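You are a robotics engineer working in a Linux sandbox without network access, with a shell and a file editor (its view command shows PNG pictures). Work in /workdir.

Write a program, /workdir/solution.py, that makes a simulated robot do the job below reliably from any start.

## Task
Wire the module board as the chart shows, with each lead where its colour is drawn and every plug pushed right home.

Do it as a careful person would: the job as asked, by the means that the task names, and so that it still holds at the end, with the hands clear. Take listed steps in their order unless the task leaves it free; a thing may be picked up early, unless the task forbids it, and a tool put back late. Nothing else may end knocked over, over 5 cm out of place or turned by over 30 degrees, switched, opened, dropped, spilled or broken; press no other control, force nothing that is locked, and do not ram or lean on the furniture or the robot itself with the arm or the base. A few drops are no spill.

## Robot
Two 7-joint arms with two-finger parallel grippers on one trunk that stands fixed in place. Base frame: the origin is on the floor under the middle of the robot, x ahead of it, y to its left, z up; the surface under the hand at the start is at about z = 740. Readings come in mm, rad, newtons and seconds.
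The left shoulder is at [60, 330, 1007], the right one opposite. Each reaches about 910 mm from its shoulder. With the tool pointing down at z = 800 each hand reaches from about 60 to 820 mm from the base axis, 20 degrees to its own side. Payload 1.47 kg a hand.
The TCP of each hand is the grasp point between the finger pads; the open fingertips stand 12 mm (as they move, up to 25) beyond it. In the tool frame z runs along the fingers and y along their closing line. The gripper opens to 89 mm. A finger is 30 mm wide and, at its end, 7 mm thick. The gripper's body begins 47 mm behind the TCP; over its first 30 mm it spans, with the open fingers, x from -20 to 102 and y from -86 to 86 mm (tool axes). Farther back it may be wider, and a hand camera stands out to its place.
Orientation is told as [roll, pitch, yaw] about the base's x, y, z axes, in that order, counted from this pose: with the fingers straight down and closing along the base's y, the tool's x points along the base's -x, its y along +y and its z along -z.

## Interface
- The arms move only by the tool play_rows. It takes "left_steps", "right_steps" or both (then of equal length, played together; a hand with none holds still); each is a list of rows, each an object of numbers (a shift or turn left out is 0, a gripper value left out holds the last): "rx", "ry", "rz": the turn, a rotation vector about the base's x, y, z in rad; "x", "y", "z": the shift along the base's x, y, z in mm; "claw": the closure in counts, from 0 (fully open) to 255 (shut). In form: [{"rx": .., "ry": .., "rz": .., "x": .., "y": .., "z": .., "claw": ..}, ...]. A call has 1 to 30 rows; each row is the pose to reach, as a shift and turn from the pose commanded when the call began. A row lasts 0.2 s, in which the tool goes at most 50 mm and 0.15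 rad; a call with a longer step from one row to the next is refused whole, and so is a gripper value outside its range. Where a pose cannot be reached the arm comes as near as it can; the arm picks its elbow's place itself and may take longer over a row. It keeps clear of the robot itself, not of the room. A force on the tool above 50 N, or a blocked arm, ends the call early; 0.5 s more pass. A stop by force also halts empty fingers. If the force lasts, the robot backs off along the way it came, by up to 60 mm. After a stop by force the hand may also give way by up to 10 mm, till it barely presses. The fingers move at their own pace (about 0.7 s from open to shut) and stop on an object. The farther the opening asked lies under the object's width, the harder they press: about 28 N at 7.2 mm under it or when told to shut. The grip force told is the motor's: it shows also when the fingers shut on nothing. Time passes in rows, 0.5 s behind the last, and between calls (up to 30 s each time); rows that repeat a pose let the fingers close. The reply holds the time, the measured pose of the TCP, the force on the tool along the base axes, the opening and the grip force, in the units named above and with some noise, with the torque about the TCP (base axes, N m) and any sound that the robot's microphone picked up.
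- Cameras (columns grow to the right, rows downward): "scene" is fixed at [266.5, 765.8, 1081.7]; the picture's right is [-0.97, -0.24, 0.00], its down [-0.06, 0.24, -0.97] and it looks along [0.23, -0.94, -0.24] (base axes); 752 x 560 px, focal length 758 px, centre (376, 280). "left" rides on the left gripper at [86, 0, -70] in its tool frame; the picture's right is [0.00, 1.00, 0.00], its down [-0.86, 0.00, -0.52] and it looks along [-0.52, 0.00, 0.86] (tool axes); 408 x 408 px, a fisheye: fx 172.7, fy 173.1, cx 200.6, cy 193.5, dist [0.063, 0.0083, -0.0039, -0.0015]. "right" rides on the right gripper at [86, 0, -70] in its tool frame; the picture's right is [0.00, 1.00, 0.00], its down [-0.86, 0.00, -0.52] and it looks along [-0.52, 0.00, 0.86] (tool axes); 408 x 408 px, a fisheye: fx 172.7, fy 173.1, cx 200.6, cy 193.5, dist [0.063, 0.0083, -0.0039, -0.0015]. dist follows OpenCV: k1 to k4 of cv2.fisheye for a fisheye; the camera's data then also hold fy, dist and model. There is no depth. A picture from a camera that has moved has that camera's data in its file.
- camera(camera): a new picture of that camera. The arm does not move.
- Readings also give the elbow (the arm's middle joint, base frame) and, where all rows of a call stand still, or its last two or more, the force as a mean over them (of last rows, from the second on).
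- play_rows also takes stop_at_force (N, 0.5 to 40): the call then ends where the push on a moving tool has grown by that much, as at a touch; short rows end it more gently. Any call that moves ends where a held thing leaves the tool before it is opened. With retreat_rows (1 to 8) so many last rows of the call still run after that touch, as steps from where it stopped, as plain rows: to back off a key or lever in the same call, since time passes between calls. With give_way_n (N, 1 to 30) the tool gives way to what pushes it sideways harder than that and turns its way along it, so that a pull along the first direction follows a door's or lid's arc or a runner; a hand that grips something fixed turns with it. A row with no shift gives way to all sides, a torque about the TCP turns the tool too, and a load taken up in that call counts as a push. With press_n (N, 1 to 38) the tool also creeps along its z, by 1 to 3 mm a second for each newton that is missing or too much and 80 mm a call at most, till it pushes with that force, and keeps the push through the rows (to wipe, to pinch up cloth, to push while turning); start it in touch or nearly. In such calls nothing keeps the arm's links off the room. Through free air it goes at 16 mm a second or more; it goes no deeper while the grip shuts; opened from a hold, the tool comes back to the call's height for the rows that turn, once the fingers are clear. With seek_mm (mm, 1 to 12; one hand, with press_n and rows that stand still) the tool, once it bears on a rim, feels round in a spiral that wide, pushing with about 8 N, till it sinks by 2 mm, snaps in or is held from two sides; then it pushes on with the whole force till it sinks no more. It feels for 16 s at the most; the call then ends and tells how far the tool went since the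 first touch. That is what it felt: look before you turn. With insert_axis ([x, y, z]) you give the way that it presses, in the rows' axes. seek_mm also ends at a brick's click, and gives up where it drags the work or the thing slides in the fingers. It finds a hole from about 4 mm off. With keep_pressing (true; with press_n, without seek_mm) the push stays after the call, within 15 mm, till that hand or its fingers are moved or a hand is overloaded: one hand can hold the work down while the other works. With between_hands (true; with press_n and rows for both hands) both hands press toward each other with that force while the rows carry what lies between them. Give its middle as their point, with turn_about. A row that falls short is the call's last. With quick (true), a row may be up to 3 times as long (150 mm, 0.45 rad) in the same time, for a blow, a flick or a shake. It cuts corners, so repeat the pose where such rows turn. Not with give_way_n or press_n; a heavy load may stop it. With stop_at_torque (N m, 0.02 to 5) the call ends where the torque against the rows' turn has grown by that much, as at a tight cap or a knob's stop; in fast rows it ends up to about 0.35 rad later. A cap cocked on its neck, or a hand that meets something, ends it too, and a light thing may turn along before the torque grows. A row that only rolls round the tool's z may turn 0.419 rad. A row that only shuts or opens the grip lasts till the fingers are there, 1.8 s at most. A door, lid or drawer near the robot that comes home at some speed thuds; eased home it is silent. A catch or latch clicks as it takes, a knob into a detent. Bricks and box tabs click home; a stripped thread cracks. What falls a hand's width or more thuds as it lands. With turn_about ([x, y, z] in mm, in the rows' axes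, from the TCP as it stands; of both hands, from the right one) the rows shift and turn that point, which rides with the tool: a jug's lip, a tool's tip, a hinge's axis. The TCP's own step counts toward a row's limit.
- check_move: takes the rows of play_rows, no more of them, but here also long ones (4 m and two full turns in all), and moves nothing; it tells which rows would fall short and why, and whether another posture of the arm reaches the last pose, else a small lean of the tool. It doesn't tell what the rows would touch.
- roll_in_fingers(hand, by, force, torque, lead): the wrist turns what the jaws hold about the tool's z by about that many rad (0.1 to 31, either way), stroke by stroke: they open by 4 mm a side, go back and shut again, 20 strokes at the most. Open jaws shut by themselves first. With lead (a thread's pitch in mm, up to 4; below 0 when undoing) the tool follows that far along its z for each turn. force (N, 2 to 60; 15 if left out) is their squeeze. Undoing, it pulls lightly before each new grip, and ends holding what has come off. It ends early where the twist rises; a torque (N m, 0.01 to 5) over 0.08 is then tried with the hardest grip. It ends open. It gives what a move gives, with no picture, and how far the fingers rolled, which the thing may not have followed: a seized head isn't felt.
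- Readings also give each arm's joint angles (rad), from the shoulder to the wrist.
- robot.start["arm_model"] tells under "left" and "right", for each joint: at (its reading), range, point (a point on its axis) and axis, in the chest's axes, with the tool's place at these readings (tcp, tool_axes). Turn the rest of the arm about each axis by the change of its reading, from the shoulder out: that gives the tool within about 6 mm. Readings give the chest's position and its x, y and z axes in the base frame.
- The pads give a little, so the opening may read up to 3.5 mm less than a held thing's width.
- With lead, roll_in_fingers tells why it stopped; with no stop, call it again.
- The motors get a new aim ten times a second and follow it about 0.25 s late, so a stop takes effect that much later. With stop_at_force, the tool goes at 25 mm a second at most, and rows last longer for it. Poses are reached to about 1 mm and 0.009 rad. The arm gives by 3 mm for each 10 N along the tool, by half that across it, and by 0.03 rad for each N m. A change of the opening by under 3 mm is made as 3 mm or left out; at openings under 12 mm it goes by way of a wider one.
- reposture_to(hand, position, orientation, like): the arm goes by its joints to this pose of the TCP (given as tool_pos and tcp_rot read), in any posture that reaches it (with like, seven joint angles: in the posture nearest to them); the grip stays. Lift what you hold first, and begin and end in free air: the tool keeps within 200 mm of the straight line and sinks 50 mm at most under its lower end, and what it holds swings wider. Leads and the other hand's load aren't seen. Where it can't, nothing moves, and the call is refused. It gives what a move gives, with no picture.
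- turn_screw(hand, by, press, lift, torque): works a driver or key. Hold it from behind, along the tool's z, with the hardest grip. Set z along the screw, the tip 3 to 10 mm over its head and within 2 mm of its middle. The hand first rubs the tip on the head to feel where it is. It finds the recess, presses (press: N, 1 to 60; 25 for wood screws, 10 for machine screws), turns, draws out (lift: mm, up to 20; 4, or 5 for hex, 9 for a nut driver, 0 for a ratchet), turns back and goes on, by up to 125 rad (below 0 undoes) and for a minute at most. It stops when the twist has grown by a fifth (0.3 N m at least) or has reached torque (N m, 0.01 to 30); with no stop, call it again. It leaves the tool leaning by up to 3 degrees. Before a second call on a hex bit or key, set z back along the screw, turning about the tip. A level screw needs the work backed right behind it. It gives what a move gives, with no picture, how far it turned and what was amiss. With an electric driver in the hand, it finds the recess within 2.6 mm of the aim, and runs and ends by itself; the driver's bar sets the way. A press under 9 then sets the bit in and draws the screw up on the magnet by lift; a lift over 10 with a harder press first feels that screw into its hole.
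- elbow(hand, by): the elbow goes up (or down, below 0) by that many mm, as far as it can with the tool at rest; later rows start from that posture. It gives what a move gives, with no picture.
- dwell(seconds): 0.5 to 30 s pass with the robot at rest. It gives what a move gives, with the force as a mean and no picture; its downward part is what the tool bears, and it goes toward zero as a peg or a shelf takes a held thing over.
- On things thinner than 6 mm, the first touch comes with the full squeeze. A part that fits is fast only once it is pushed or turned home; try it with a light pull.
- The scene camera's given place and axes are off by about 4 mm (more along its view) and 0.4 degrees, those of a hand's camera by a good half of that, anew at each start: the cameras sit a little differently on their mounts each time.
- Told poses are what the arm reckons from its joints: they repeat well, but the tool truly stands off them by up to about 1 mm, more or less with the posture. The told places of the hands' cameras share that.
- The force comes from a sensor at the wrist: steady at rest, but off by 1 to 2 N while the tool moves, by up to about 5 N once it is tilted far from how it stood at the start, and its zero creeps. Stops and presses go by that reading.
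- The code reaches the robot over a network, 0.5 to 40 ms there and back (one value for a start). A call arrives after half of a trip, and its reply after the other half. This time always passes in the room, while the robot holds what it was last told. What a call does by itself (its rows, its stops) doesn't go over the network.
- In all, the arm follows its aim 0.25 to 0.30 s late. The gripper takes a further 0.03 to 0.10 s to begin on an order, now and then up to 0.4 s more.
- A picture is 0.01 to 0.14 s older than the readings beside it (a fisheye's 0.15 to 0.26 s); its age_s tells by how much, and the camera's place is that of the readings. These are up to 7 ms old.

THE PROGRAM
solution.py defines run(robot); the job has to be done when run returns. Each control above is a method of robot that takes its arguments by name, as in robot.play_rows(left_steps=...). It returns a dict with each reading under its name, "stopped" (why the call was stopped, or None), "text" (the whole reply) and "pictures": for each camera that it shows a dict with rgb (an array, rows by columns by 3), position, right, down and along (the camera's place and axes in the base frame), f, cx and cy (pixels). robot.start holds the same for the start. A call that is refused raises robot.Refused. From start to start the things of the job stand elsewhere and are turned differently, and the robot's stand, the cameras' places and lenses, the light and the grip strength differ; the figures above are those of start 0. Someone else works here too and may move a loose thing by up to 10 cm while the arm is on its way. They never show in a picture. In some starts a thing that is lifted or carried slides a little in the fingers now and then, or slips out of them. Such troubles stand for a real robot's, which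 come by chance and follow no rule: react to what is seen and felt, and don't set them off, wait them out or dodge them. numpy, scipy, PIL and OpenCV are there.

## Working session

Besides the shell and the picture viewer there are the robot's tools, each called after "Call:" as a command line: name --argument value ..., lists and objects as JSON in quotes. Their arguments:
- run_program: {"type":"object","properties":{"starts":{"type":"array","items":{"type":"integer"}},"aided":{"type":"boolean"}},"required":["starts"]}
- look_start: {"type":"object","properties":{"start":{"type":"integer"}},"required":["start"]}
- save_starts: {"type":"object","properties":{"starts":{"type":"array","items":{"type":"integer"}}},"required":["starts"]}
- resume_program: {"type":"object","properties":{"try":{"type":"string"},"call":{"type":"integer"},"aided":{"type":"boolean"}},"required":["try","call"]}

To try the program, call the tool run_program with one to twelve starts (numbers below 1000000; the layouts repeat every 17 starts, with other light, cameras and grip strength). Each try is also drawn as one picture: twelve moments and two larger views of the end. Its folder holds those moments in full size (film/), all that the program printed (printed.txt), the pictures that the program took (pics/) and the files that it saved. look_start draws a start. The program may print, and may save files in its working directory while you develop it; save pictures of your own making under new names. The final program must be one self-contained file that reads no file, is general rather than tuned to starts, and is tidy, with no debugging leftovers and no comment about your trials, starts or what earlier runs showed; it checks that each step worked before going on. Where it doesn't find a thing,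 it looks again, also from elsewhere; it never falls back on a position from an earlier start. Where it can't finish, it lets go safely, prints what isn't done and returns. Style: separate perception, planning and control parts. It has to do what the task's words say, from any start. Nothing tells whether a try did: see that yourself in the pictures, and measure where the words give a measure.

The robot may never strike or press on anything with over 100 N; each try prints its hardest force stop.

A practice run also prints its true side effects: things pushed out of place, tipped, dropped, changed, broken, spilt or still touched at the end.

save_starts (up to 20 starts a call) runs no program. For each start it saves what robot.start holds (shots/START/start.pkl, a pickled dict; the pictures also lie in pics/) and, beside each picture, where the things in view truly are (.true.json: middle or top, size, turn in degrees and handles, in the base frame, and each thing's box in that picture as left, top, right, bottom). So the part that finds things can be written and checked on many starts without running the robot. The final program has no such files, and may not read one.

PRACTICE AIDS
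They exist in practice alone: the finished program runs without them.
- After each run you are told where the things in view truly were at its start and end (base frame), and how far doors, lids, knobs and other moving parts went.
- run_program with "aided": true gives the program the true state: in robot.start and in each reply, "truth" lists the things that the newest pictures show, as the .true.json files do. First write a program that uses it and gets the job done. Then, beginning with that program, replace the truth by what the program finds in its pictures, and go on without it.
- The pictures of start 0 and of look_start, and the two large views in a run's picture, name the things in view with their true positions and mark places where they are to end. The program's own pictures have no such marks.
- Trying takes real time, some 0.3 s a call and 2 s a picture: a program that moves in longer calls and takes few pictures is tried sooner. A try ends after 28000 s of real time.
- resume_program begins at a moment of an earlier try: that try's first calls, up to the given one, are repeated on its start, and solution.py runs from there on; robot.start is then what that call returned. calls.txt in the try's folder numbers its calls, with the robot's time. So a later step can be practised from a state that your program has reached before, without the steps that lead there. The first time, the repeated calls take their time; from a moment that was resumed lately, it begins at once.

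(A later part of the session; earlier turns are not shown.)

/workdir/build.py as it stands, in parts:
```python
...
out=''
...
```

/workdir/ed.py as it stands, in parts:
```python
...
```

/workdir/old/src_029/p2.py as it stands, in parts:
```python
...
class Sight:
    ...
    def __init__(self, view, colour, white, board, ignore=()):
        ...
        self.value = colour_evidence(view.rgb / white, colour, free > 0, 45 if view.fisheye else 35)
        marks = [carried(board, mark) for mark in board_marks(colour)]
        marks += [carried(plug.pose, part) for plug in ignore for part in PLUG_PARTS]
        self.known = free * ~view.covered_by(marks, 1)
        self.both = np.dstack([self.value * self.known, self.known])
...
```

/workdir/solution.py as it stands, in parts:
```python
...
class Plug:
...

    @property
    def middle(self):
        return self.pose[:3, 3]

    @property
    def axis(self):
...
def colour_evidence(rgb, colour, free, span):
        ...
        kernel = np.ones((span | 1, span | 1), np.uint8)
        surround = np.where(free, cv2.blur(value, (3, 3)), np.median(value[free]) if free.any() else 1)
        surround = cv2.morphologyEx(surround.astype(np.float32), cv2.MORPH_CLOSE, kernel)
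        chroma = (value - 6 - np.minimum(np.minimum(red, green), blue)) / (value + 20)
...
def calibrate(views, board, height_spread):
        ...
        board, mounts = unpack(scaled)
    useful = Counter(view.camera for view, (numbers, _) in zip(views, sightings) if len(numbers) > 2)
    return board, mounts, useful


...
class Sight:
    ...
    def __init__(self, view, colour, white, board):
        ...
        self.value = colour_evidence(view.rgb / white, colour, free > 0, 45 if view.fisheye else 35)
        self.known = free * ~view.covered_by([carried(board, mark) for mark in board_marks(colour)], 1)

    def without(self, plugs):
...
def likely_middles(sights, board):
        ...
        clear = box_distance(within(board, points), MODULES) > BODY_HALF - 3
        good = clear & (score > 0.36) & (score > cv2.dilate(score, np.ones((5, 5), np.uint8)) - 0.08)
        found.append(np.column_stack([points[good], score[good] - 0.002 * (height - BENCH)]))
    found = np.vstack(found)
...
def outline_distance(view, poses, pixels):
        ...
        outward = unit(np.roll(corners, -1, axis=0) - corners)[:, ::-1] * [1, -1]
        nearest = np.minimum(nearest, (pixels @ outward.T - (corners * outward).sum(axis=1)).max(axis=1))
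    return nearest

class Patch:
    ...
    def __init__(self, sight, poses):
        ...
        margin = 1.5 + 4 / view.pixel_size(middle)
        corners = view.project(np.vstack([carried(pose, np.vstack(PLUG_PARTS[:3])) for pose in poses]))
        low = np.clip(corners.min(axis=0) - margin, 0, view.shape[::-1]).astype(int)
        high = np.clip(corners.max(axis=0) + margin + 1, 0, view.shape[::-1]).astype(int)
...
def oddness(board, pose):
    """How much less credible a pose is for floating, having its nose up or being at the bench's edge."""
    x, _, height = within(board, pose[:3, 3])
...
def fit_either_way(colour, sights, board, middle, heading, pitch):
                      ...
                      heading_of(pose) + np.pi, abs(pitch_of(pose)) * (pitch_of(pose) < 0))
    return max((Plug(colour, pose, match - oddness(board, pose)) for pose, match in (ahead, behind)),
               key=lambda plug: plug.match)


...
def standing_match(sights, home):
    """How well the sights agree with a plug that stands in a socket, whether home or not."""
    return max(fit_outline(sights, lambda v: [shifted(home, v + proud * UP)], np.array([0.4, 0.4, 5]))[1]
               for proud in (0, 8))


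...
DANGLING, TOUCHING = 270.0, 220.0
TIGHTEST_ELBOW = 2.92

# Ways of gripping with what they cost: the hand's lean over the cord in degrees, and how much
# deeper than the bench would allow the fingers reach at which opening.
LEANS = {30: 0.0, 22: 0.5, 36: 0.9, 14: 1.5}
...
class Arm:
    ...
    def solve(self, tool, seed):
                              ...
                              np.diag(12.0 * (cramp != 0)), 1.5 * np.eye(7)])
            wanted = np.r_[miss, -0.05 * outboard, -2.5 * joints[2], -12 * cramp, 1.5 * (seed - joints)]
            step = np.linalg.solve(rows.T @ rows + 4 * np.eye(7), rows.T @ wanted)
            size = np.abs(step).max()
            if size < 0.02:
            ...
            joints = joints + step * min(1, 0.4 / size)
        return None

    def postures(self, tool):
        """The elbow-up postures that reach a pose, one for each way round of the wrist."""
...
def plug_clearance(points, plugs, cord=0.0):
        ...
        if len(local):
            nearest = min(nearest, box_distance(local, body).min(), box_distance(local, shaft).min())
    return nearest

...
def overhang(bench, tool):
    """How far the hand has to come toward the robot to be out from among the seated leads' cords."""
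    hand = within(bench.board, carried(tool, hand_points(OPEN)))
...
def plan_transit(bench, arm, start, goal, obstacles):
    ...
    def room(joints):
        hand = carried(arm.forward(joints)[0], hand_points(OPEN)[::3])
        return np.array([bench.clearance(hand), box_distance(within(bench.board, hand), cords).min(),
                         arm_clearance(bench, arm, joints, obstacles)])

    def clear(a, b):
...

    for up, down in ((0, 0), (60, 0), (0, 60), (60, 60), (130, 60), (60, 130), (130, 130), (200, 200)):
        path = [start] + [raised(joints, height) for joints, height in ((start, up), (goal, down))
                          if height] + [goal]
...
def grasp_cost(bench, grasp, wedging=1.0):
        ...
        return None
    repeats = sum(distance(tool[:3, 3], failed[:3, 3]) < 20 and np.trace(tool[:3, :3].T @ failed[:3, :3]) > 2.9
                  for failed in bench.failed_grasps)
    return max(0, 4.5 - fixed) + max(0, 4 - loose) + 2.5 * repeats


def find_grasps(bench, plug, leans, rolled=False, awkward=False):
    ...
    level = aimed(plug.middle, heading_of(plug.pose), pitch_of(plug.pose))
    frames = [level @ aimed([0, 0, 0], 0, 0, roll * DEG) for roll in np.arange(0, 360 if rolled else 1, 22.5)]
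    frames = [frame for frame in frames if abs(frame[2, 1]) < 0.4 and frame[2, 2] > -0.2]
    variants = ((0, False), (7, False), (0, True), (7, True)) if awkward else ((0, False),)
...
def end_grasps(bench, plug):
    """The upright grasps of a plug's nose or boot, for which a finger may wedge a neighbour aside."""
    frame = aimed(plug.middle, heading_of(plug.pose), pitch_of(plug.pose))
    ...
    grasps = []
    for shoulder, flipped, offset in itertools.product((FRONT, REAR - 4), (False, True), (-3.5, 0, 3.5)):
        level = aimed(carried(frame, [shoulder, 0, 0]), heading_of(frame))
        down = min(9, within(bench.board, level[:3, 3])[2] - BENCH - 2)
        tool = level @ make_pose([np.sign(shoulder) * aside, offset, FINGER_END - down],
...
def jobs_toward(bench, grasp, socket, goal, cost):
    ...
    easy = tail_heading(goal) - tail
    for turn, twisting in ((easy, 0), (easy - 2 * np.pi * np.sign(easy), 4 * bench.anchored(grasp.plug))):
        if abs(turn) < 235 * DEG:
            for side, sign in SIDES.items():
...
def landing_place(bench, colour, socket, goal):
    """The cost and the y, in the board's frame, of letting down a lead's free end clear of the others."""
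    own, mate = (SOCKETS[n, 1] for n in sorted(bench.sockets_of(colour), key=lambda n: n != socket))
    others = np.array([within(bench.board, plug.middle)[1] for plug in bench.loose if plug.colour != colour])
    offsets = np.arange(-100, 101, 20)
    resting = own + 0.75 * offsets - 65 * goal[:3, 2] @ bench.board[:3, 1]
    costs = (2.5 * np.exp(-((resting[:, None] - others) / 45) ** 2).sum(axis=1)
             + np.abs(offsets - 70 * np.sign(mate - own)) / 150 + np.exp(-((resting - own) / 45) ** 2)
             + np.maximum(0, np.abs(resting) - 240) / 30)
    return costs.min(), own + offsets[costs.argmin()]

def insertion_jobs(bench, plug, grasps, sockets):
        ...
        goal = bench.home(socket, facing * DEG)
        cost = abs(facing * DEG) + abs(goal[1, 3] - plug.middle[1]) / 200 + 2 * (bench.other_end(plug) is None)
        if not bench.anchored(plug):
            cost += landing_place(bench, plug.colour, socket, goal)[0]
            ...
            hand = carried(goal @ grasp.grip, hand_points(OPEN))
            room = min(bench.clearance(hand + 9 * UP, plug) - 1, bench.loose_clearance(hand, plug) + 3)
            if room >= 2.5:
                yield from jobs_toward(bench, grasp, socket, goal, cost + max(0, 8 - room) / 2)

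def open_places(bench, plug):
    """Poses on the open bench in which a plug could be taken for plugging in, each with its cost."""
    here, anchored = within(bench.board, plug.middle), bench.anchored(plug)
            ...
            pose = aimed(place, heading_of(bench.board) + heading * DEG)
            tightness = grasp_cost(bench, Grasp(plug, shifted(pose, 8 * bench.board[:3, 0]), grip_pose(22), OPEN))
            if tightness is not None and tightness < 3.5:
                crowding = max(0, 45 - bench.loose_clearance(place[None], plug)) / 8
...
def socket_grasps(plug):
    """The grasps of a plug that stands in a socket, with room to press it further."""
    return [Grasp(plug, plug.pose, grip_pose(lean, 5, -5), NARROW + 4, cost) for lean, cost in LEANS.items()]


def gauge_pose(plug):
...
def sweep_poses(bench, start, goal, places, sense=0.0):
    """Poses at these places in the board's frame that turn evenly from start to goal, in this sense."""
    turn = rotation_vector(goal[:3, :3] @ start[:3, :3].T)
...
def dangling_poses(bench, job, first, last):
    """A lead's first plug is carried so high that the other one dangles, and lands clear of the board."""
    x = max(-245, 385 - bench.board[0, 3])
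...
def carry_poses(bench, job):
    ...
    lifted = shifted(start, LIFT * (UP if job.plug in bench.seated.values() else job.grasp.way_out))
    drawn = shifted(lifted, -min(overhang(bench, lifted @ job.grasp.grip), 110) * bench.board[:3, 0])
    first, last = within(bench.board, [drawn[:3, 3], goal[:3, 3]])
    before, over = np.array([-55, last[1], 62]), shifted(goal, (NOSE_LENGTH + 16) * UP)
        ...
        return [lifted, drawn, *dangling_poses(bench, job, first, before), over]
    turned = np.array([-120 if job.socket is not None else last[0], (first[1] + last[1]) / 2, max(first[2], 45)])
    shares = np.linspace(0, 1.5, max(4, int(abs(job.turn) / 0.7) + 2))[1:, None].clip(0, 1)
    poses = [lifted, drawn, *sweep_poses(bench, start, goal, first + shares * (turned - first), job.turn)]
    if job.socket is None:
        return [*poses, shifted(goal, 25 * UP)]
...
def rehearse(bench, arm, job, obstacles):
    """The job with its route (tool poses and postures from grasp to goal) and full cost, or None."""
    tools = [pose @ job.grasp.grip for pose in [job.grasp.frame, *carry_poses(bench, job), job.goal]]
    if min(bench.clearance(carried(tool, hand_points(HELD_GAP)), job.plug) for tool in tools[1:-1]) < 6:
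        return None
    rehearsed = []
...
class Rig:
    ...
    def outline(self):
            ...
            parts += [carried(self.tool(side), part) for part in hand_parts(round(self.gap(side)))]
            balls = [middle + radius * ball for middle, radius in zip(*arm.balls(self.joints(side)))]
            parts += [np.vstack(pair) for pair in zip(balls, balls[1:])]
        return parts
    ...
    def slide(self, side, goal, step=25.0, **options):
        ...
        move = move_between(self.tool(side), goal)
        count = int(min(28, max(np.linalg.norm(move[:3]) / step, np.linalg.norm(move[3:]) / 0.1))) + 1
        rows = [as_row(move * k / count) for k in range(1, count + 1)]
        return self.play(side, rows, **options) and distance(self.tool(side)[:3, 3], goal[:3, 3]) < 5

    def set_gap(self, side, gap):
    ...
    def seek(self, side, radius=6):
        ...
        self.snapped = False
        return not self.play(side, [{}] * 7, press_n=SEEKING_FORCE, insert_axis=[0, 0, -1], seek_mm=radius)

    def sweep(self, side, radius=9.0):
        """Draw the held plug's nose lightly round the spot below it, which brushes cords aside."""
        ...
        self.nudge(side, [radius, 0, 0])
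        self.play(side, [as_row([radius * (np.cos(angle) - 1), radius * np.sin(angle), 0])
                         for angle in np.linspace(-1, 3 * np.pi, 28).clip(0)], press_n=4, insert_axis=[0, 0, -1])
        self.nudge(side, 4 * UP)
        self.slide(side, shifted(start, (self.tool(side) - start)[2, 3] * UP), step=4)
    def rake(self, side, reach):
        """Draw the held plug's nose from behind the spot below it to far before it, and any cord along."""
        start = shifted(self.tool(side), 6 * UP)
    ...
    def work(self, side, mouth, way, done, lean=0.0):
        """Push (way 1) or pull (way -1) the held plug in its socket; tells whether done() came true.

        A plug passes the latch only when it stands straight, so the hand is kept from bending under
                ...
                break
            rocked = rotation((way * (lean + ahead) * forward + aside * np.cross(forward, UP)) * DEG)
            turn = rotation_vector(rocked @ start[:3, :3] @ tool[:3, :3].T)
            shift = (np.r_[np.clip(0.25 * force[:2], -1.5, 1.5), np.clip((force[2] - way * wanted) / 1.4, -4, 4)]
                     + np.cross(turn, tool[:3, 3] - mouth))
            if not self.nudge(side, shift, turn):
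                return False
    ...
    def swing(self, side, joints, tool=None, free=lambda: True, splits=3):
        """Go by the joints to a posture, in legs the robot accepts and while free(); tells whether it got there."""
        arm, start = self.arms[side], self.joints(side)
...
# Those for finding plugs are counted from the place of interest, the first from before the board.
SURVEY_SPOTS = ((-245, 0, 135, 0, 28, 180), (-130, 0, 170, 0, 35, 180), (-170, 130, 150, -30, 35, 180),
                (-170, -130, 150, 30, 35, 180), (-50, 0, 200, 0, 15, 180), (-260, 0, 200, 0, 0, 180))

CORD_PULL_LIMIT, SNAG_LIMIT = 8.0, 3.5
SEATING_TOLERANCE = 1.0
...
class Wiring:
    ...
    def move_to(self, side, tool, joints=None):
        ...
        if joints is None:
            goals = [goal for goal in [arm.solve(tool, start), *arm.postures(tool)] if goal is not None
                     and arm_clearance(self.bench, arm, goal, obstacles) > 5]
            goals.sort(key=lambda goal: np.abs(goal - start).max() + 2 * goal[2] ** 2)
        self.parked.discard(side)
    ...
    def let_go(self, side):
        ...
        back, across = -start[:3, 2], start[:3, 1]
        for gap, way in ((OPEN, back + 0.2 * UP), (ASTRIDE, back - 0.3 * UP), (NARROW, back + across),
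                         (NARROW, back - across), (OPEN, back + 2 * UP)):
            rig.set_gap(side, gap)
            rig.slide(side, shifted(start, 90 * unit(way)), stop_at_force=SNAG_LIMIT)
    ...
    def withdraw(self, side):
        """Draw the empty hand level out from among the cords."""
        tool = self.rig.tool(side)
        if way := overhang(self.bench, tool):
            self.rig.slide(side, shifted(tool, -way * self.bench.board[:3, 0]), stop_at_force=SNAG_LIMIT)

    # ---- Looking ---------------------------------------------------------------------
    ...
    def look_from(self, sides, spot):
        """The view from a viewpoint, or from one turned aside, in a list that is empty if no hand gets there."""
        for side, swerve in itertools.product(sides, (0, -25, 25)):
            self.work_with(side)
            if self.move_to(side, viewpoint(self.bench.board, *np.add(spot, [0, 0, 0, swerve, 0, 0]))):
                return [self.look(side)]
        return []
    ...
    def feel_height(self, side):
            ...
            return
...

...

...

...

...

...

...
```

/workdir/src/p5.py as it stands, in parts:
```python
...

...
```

```bash
cd /workdir && python3 - <<'EOF'
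from ed import *
sub(p1,'''
    @property
    def axis(self):
        return self.pose[:3, 0]
''','')
# ---- perception
sub(p2,'''        surround = np.where(free, cv2.blur(value, (3, 3)), np.median(value[free]) if free.any() else 1)
''','''        usual = np.median(value[free]) if free.any() else 1
        surround = np.where(free, cv2.blur(value, (3, 3)), usual)
''')
sub(p2,'''    useful = Counter(view.camera for view, (numbers, _) in zip(views, sightings) if len(numbers) > 2)
''','''    useful = Counter(view.camera for view, (numbers, _) in zip(views, sightings)
                     if len(numbers) > 2)
''')
sub(p2,'''        self.known = free * ~view.covered_by([carried(board, mark) for mark in board_marks(colour)], 1)
''','''        marks = [carried(board, mark) for mark in board_marks(colour)]
        self.known = free * ~view.covered_by(marks, 1)
''')
sub(p2,'''        good = clear & (score > 0.36) & (score > cv2.dilate(score, np.ones((5, 5), np.uint8)) - 0.08)
''','''        peak = score > cv2.dilate(score, np.ones((5, 5), np.uint8)) - 0.08
        good = clear & peak & (score > 0.36)
''')
sub(p2,'''        nearest = np.minimum(nearest, (pixels @ outward.T - (corners * outward).sum(axis=1)).max(axis=1))
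''','''        beyond = pixels @ outward.T - (corners * outward).sum(axis=1)
        nearest = np.minimum(nearest, beyond.max(axis=1))
''')
sub(p2,'''        corners = view.project(np.vstack([carried(pose, np.vstack(PLUG_PARTS[:3])) for pose in poses]))
''','''        rigid = np.vstack(PLUG_PARTS[:3])
        corners = view.project(np.vstack([carried(pose, rigid) for pose in poses]))
''')
sub(p2,'''"""How much less credible a pose is for floating, having its nose up or being at the bench's edge."""''',
       '''"""How much less credible a pose is that floats, has its nose up or is at the bench's edge."""''')
sub(p2,'''    return max((Plug(colour, pose, match - oddness(board, pose)) for pose, match in (ahead, behind)),
               key=lambda plug: plug.match)
''','''    plugs = [Plug(colour, pose, match - oddness(board, pose)) for pose, match in (ahead, behind)]
    return max(plugs, key=lambda plug: plug.match)
''')
sub(p2,'''    return max(fit_outline(sights, lambda v: [shifted(home, v + proud * UP)], np.array([0.4, 0.4, 5]))[1]
               for proud in (0, 8))
''','''    spread = np.array([0.4, 0.4, 5])
    return max(fit_outline(sights, lambda v: [shifted(home, v + proud * UP)], spread)[1]
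               for proud in (0, 8))
''')
# ---- planning
sub(p3,'''            wanted = np.r_[miss, -0.05 * outboard, -2.5 * joints[2], -12 * cramp, 1.5 * (seed - joints)]
''','''            wanted = np.r_[miss, -0.05 * outboard, -2.5 * joints[2],
                           -12 * cramp, 1.5 * (seed - joints)]
''')
sub(p3,'''            nearest = min(nearest, box_distance(local, body).min(), box_distance(local, shaft).min())
''','''            nearest = min(nearest, *(box_distance(local, box).min() for box in (body, shaft)))
''')
sub(p3,'''"""How far the hand has to come toward the robot to be out from among the seated leads' cords."""''',
       '''"""How far the hand has to come toward the robot to be clear of the seated leads' cords."""''')
sub(p3,'''        return np.array([bench.clearance(hand), box_distance(within(bench.board, hand), cords).min(),
''','''        return np.array([bench.clearance(hand),
                         box_distance(within(bench.board, hand), cords).min(),
''')
sub(p3,'''    for up, down in ((0, 0), (60, 0), (0, 60), (60, 60), (130, 60), (60, 130), (130, 130), (200, 200)):
''','''    for up, down in DETOURS:
''')
sub(p3,'''TIGHTEST_ELBOW = 2.92
''','''TIGHTEST_ELBOW = 2.92
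# By how much the empty hand may be raised at the start and at the goal of a move.
DETOURS = ((0, 0), (60, 0), (0, 60), (60, 60), (130, 60), (60, 130), (130, 130), (200, 200))
''')
sub(p3,'''    repeats = sum(distance(tool[:3, 3], failed[:3, 3]) < 20 and np.trace(tool[:3, :3].T @ failed[:3, :3]) > 2.9
                  for failed in bench.failed_grasps)
''','''    repeats = sum(distance(tool[:3, 3], failed[:3, 3]) < 20
                  and np.trace(tool[:3, :3].T @ failed[:3, :3]) > 2.9
                  for failed in bench.failed_grasps)
''')
sub(p3,'''    frames = [level @ aimed([0, 0, 0], 0, 0, roll * DEG) for roll in np.arange(0, 360 if rolled else 1, 22.5)]
''','''    rolls = np.arange(0, 360, 22.5) if rolled else [0.0]
    frames = [level @ aimed([0, 0, 0], 0, 0, roll * DEG) for roll in rolls]
''')
sub(p3,'''"""The upright grasps of a plug's nose or boot, for which a finger may wedge a neighbour aside."""''',
       '''"""The upright grasps of a plug's nose or boot, in which a finger may wedge others aside."""''')
sub(p3,'''    for shoulder, flipped, offset in itertools.product((FRONT, REAR - 4), (False, True), (-3.5, 0, 3.5)):
''','''    for shoulder, flipped, offset in itertools.product((FRONT, REAR - 4), (False, True),
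                                                       (-3.5, 0, 3.5)):
''')
sub(p3,'''    for turn, twisting in ((easy, 0), (easy - 2 * np.pi * np.sign(easy), 4 * bench.anchored(grasp.plug))):
''','''    contrary = easy - 2 * np.pi * np.sign(easy)
    for turn, twisting in ((easy, 0), (contrary, 4 * bench.anchored(grasp.plug))):
''')
sub(p3,'''"""The cost and the y, in the board's frame, of letting down a lead's free end clear of the others."""''',
       '''"""The cost and the board's y of letting down a lead's free end clear of the other plugs."""''')
sub(p3,'''    others = np.array([within(bench.board, plug.middle)[1] for plug in bench.loose if plug.colour != colour])
''','''    others = np.array([within(bench.board, plug.middle)[1]
                       for plug in bench.loose if plug.colour != colour])
''')
sub(p3,'''             + np.abs(offsets - 70 * np.sign(mate - own)) / 150 + np.exp(-((resting - own) / 45) ** 2)
''','''             + np.abs(offsets - 70 * np.sign(mate - own)) / 150
             + np.exp(-((resting - own) / 45) ** 2)
''')
sub(p3,'''        cost = abs(facing * DEG) + abs(goal[1, 3] - plug.middle[1]) / 200 + 2 * (bench.other_end(plug) is None)
''','''        cost = (abs(facing * DEG) + abs(goal[1, 3] - plug.middle[1]) / 200
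                + 2 * (bench.other_end(plug) is None))
''')
sub(p3,'''            room = min(bench.clearance(hand + 9 * UP, plug) - 1, bench.loose_clearance(hand, plug) + 3)
''','''            room = min(bench.clearance(hand + 9 * UP, plug) - 1,
                       bench.loose_clearance(hand, plug) + 3)
''')
sub(p3,'''"""Poses on the open bench in which a plug could be taken for plugging in, each with its cost."""''',
       '''"""Poses on the open bench from which a plug could be plugged in, each with its cost."""''')
sub(p3,'''            tightness = grasp_cost(bench, Grasp(plug, shifted(pose, 8 * bench.board[:3, 0]), grip_pose(22), OPEN))
''','''            strayed = shifted(pose, 8 * bench.board[:3, 0])
            tightness = grasp_cost(bench, Grasp(plug, strayed, grip_pose(22), OPEN))
''')
sub(p3,'''    return [Grasp(plug, plug.pose, grip_pose(lean, 5, -5), NARROW + 4, cost) for lean, cost in LEANS.items()]
''','''    return [Grasp(plug, plug.pose, grip_pose(lean, 5, -5), NARROW + 4, cost)
            for lean, cost in LEANS.items()]
''')
sub(p3,'''"""Poses at these places in the board's frame that turn evenly from start to goal, in this sense."""''',
       '''"""Poses at places in the board's frame that turn evenly from start to goal, in this sense."""''')
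sub(p3,'''"""A lead's first plug is carried so high that the other one dangles, and lands clear of the board."""''',
       '''"""A lead's first plug goes so high that the other one dangles and lands off the board."""''')
sub(p3,'''    drawn = shifted(lifted, -min(overhang(bench, lifted @ job.grasp.grip), 110) * bench.board[:3, 0])
''','''    way_back = min(overhang(bench, lifted @ job.grasp.grip), 110)
    drawn = shifted(lifted, -way_back * bench.board[:3, 0])
''')
sub(p3,'''    turned = np.array([-120 if job.socket is not None else last[0], (first[1] + last[1]) / 2, max(first[2], 45)])
''','''    turned = np.array([-120 if job.socket is not None else last[0],
                       (first[1] + last[1]) / 2, max(first[2], 45)])
''')
sub(p3,'''    poses = [lifted, drawn, *sweep_poses(bench, start, goal, first + shares * (turned - first), job.turn)]
''','''    places = first + shares * (turned - first)
    poses = [lifted, drawn, *sweep_poses(bench, start, goal, places, job.turn)]
''')
sub(p3,'''"""The job with its route (tool poses and postures from grasp to goal) and full cost, or None."""''',
       '''"""The job with its route (tool poses and postures up to the goal) and full cost, or None."""''')
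sub(p3,'''    tools = [pose @ job.grasp.grip for pose in [job.grasp.frame, *carry_poses(bench, job), job.goal]]
    if min(bench.clearance(carried(tool, hand_points(HELD_GAP)), job.plug) for tool in tools[1:-1]) < 6:
''','''    poses = [job.grasp.frame, *carry_poses(bench, job), job.goal]
    tools, hand = [pose @ job.grasp.grip for pose in poses], hand_points(HELD_GAP)
    if min(bench.clearance(carried(tool, hand), job.plug) for tool in tools[1:-1]) < 6:
''')
# ---- control
sub(p4,'''            balls = [middle + radius * ball for middle, radius in zip(*arm.balls(self.joints(side)))]
''','''            middles, radii = arm.balls(self.joints(side))
            balls = [middle + radius * ball for middle, radius in zip(middles, radii)]
''')
sub(p4,'''        count = int(min(28, max(np.linalg.norm(move[:3]) / step, np.linalg.norm(move[3:]) / 0.1))) + 1
        rows = [as_row(move * k / count) for k in range(1, count + 1)]
        return self.play(side, rows, **options) and distance(self.tool(side)[:3, 3], goal[:3, 3]) < 5
''','''        steps = max(np.linalg.norm(move[:3]) / step, np.linalg.norm(move[3:]) / 0.1)
        count = int(min(28, steps)) + 1
        rows = [as_row(move * k / count) for k in range(1, count + 1)]
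        return (self.play(side, rows, **options)
                and distance(self.tool(side)[:3, 3], goal[:3, 3]) < 5)
''')
sub(p4,'''        return not self.play(side, [{}] * 7, press_n=SEEKING_FORCE, insert_axis=[0, 0, -1], seek_mm=radius)
''','''        return not self.play(side, [{}] * 7, press_n=SEEKING_FORCE, insert_axis=[0, 0, -1],
                             seek_mm=radius)
''')
sub(p4,'''        self.play(side, [as_row([radius * (np.cos(angle) - 1), radius * np.sin(angle), 0])
                         for angle in np.linspace(-1, 3 * np.pi, 28).clip(0)], press_n=4, insert_axis=[0, 0, -1])
''','''        rows = [as_row([radius * (np.cos(angle) - 1), radius * np.sin(angle), 0])
                for angle in np.linspace(-1, 3 * np.pi, 28).clip(0)]
        self.play(side, rows, press_n=4, insert_axis=[0, 0, -1])
''')
sub(p4,'''"""Draw the held plug's nose from behind the spot below it to far before it, and any cord along."""''',
       '''"""Draw the held plug's nose over the spot below it toward the robot, and any cord along."""''')
sub(p4,'''"""Push (way 1) or pull (way -1) the held plug in its socket; tells whether done() came true.
''','''"""Push (way 1) or pull (way -1) the held plug in its socket until done(); tells if it was.
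''')
sub(p4,'''            rocked = rotation((way * (lean + ahead) * forward + aside * np.cross(forward, UP)) * DEG)
            turn = rotation_vector(rocked @ start[:3, :3] @ tool[:3, :3].T)
            shift = (np.r_[np.clip(0.25 * force[:2], -1.5, 1.5), np.clip((force[2] - way * wanted) / 1.4, -4, 4)]
                     + np.cross(turn, tool[:3, 3] - mouth))
''','''            rocking = (way * (lean + ahead) * forward + aside * np.cross(forward, UP)) * DEG
            turn = rotation_vector(rotation(rocking) @ start[:3, :3] @ tool[:3, :3].T)
            yielding = np.clip(0.25 * force[:2], -1.5, 1.5)
            loading = np.clip((force[2] - way * wanted) / 1.4, -4, 4)
            shift = np.r_[yielding, loading] + np.cross(turn, tool[:3, 3] - mouth)
''')
sub(p4,'''"""Go by the joints to a posture, in legs the robot accepts and while free(); tells whether it got there."""''',
       '''"""Go by the joints to a posture, in short legs and while free(); tells if it got there."""''')
# ---- job
sub(p5,'''SURVEY_SPOTS = ((-245, 0, 135, 0, 28, 180), (-130, 0, 170, 0, 35, 180), (-170, 130, 150, -30, 35, 180),
                (-170, -130, 150, 30, 35, 180), (-50, 0, 200, 0, 15, 180), (-260, 0, 200, 0, 0, 180))
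''','''SURVEY_SPOTS = ((-245, 0, 135, 0, 28, 180), (-130, 0, 170, 0, 35, 180),
                (-170, 130, 150, -30, 35, 180), (-170, -130, 150, 30, 35, 180),
                (-50, 0, 200, 0, 15, 180), (-260, 0, 200, 0, 0, 180))
''')
sub(p5,'''            goals = [goal for goal in [arm.solve(tool, start), *arm.postures(tool)] if goal is not None
                     and arm_clearance(self.bench, arm, goal, obstacles) > 5]
''','''            goals = [goal for goal in [arm.solve(tool, start), *arm.postures(tool)]
                     if goal is not None and arm_clearance(self.bench, arm, goal, obstacles) > 5]
''')
sub(p5,'''        for gap, way in ((OPEN, back + 0.2 * UP), (ASTRIDE, back - 0.3 * UP), (NARROW, back + across),
                         (NARROW, back - across), (OPEN, back + 2 * UP)):
''','''        for gap, way in ((OPEN, back + 0.2 * UP), (ASTRIDE, back - 0.3 * UP),
                         (NARROW, back + across), (NARROW, back - across), (OPEN, back + 2 * UP)):
''')
sub(p5,'''        tool = self.rig.tool(side)
        if way := overhang(self.bench, tool):
            self.rig.slide(side, shifted(tool, -way * self.bench.board[:3, 0]), stop_at_force=SNAG_LIMIT)
''','''        tool, inward = self.rig.tool(side), self.bench.board[:3, 0]
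        if way := overhang(self.bench, tool):
            self.rig.slide(side, shifted(tool, -way * inward), stop_at_force=SNAG_LIMIT)
''')
sub(p5,'''"""The view from a viewpoint, or from one turned aside, in a list that is empty if no hand gets there."""''',
       '''"""A list with the view from a viewpoint or from near it; empty if no hand gets there."""''')
sub(p5,'''            if self.move_to(side, viewpoint(self.bench.board, *np.add(spot, [0, 0, 0, swerve, 0, 0]))):
''','''            tool = viewpoint(self.bench.board, *np.add(spot, [0, 0, 0, swerve, 0, 0]))
            if self.move_to(side, tool):
''')
sub(p5,'''        spot = shifted(spot, between - fingers[fingers[:, 2] < fingers[:, 2].min() + 0.1].mean(axis=0))
        if not (self.move_to(side, shifted(spot, 50 * UP)) and rig.slide(side, shifted(spot, 9 * UP))):
''','''        tips = fingers[fingers[:, 2] < fingers[:, 2].min() + 0.1].mean(axis=0)
        spot = shifted(spot, between - tips)
        if not (self.move_to(side, shifted(spot, 50 * UP))
                and rig.slide(side, shifted(spot, 9 * UP))):
''')
between(p5,'''        for leans, rolled in ((LEANS, False), (STEEPER_LEANS, True)):''','''    def choose(self):''','''        for leans, rolled in ((LEANS, False), (STEEPER_LEANS, True)):
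            jobs = []
            for plug in plugs:
                grasps = clean(find_grasps(bench, plug, leans, rolled))
                sockets, doubt = bench.open_sockets(plug.colour), 2 * self.setbacks[plug.colour]
                jobs += [replace(job, cost=job.cost + doubt)
                         for job in insertion_jobs(bench, plug, grasps, sockets)]
            if job := cheapest(bench, arms, jobs):
                return job
        jobs = []
        for plug in plugs if clearing else ():
            grasps = find_grasps(bench, plug, MOVING_LEANS, True, True) + end_grasps(bench, plug)
            jobs += clearing_jobs(bench, plug, grasps)
        return cheapest(bench, arms, jobs)

    def seems_easy(self, plug):
        return plug.match >= 0.72 and self.setbacks[plug.colour] < 3

''')
between(p5,'''            for spots, choosy, clearing in ((SURVEY_SPOTS[:1]''','''        return None

    # ---- One plug''','''            for spots, choosy, clearing in ((SURVEY_SPOTS[:1], True, False),
                                            (SURVEY_SPOTS[1:2], True, True),
                                            (SURVEY_SPOTS[2:], False, True)):
                self.survey(spots)
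                plugs = [plug for plug in bench.loose
                         if plug.colour in colours and (self.seems_easy(plug) or not choosy)]
                if job := self.plan_for(plugs, clearing):
                    return job
        for plug in begun:
            self.restarts[plug.colour] += 1
            self.setbacks[plug.colour] = 0
            jobs = insertion_jobs(bench, plug, socket_grasps(plug), bench.sockets_of(plug.colour))
            return cheapest(bench, self.rig.arms, jobs)
''')
sub(p5,'''"""Bring the hand over a loose plug, measuring it anew on the way; gives the job as it then is."""''',
       '''"""Bring the hand over a loose plug, measuring it on the way; gives the revised job."""''')
sub(p5,'''        """The best job that has the same hand and socket as this one, with one of these grasps, or None."""
        jobs = insertion_jobs(self.bench, job.plug, clean(grasps), [] if job.socket is None else [job.socket])
        return cheapest(self.bench, self.rig.arms, [other for other in jobs if other.side == job.side])
''','''        """The best job with this one's hand and socket and one of these grasps, or None."""
        sockets = [] if job.socket is None else [job.socket]
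        jobs = [other for other in insertion_jobs(self.bench, job.plug, clean(grasps), sockets)
                if other.side == job.side]
        return cheapest(self.bench, self.rig.arms, jobs)
''')
sub(p5,'''        job = self.alike(job, find_grasps(self.bench, job.plug, LEANS)) or self.plan_for([job.plug], True)
''','''        job = (self.alike(job, find_grasps(self.bench, job.plug, LEANS))
               or self.plan_for([job.plug], clearing=True))
''')
sub(p5,'''"""Take a loose plug, and again with the hand rolled if the jaws caught its edges; gives the job."""''',
       '''"""Take a loose plug, anew with the hand rolled if it caught the edges; gives the job."""''')
sub(p5,'''            rolled = self.alike(job, [grasp for grasp in find_grasps(self.bench, job.plug, LEANS, True)
                                      if all(0.3 < abs(across @ grasp.frame[:3, 1]) < 0.95 for across in tried)])
''','''            rolled = self.alike(job, [
                grasp for grasp in find_grasps(self.bench, job.plug, LEANS, rolled=True)
                if all(0.3 < abs(across @ grasp.frame[:3, 1]) < 0.95 for across in tried)])
''')
sub(p5,'''        rig, side = self.rig, job.side
        for passed, (tool, joints) in enumerate(route):
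            arrived = rig.swing(side, joints, tool, lambda: np.linalg.norm(rig.load(side)) < CORD_PULL_LIMIT)
''','''        rig, side = self.rig, job.side

        def slack():
            return np.linalg.norm(rig.load(side)) < CORD_PULL_LIMIT

        for passed, (tool, joints) in enumerate(route):
            arrived = rig.swing(side, joints, tool, slack)
''')
sub(p5,'''        away, behind = np.sign(within(board, plug.middle)[1] - within(board, other.middle)[1]), (-1) ** attempt
        for offset in ((0, 10 * away, 50), (0, 60 * away, 110), (25 * behind, 25 * away, 55), (0, 0, 30)):
''','''        away = np.sign(within(board, plug.middle)[1] - within(board, other.middle)[1])
        behind = (-1) ** attempt
        for offset in ((0, 10 * away, 50), (0, 60 * away, 110),
                       (25 * behind, 25 * away, 55), (0, 0, 30)):
''')
sub(p5,'''        gauge = shifted(gauge_pose(self.bench.seated[number]), (self.rim_heights.get(side, rim) - rim) * UP)
''','''        arm_error = self.rim_heights.get(side, rim) - rim
        gauge = shifted(gauge_pose(self.bench.seated[number]), arm_error * UP)
''')
sub(p5,'''            if last is not None and (min(proud, last) > 1.5 * SEATING_TOLERANCE or abs(proud - last) < 0.5):
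''','''            if last is not None and (min(proud, last) > 1.5 * SEATING_TOLERANCE
                                     or abs(proud - last) < 0.5):
''')
sub(p5,'''"""Clear the socket under the held plug of cords and enter it again, or else lay the plug down."""''',
       '''"""Clear the socket under the held plug of cords and enter it, or else lay the plug down."""''')
sub(p5,'''        A plug that has not latched is gripped afresh and pushed again, as is one that was home before.
        Any other that stands proud has a cord under it, and is taken out while the socket is cleared.
''','''        A plug that has not latched, or that was home before, is gripped afresh and pushed again.
        Any other that stands proud is taken out while the socket is cleared of cords.
''')
sub(p5,'''"""Press the plug in a socket home once more, and strike it off if the socket proves empty."""''',
       '''"""Press the plug in a socket home once more, or strike it off if the socket is empty."""''')
sub(p5,'''"""Look at these sockets and feel those that seem amiss; tells whether any were not as thought."""''',
       '''"""Look at these sockets and feel those that seem amiss; tells whether any really were."""''')
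sub(p5,'''                    plug = bench.seated.get(number) or Plug(bench.wiring[number], bench.home(number, 0))
''','''                    plug = (bench.seated.get(number)
                            or Plug(bench.wiring[number], bench.home(number, 0)))
''')
sub(p5,'''        bench.loose = [plug for plug in bench.loose if all(plug.colour != other.colour for other in odd.values())]
''','''        doubted_colours = {plug.colour for plug in odd.values()}
        bench.loose = [plug for plug in bench.loose if plug.colour not in doubted_colours]
''')
sub(p5,'''"""Find out what is in the sockets that are in doubt, which are all if a plug was heard to pop out."""''',
       '''"""Find out what is in the doubtful sockets, which are all if a plug was heard to pop."""''')
sub(p5,'''            if number not in self.bench.seated:
                yield f"Socket {number + 1} from the left lacks its {colour} plug."
            elif number in self.unsure:
                yield f"The {colour} plug in socket {number + 1} from the left may not be right home."
''','''            socket = f"socket {number + 1} from the left"
            if number not in self.bench.seated:
                yield f"There is no {colour} plug in {socket}."
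            elif number in self.unsure:
                yield f"The {colour} plug in {socket} may not be right home."
''')
sub(p5,'''            log("SETBACK", setback)  #DBG
''','''            log("SETBACK", setback)  #DBG
            print(f"Setback with the {job.plug.colour} lead: {setback}.")
''')
EOF
python3 build.py final && python3 lint.py; awk 'length($0)>100{print NR": "$0}' solution.py; wc solution.py; python3 -c "import solution"; diff old/final_a.py solution.py | grep -c '^>'
```

```text
unused top ['run']
 1985 10878 93430 solution.py
157
```

```bash
cd /workdir && rm -rf old/src_038 && cp -r src old/src_038 && cp solution.py old/final_038.py && cat tl.py && cat t26.py
```

```text
import sys,pickle,glob,numpy as np
# timeline of plugs standing in sockets
for d in sys.argv[1:]:
    board=pickle.load(open(d+'/state.pkl','rb'))[0]; bx=board[0,3]; by=board[1,3]
    ys=np.array([(2-i//2)*98+(-24 if i%2 else 24) for i in range(10)])+by
    H={}
    for f in sorted(glob.glob(d+'/v*.pkl')):
        c,p,st,T=pickle.load(open(f,'rb'))
        for t in T or []:
            x,y,z=t['centre']; k=int(np.abs(ys-y).argmin())
            if abs(x-bx)<4 and abs(ys[k]-y)<4 and 786<z<803:
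                h=H.setdefault(k,[])
                if not h or h[-1][1]!=z: h.append((int(f[-7:-4]),z))
    print(d,' '.join(f"{k}:"+','.join(f'{z-788:.0f}@{n}' for n,z in h) for k,h in sorted(H.items(),key=lambda a:a[1][0])))
from lib1 import *
import re
ims=[]
for d in sys.argv[1:]:
    board,mounts,whites,rig,view=load(d)
    L=re.findall(r'PIC (\d+) scene',open(d+'/log.txt').read())
    v=view(L[-1]); im=crop(v,S.carried(board,[-10,20,30]),230,440); cv2.putText(im,d[5:],(2,14),0,.5,(0,255,255)); ims.append(im)
mont(ims,4,'v/m.png',1)
```

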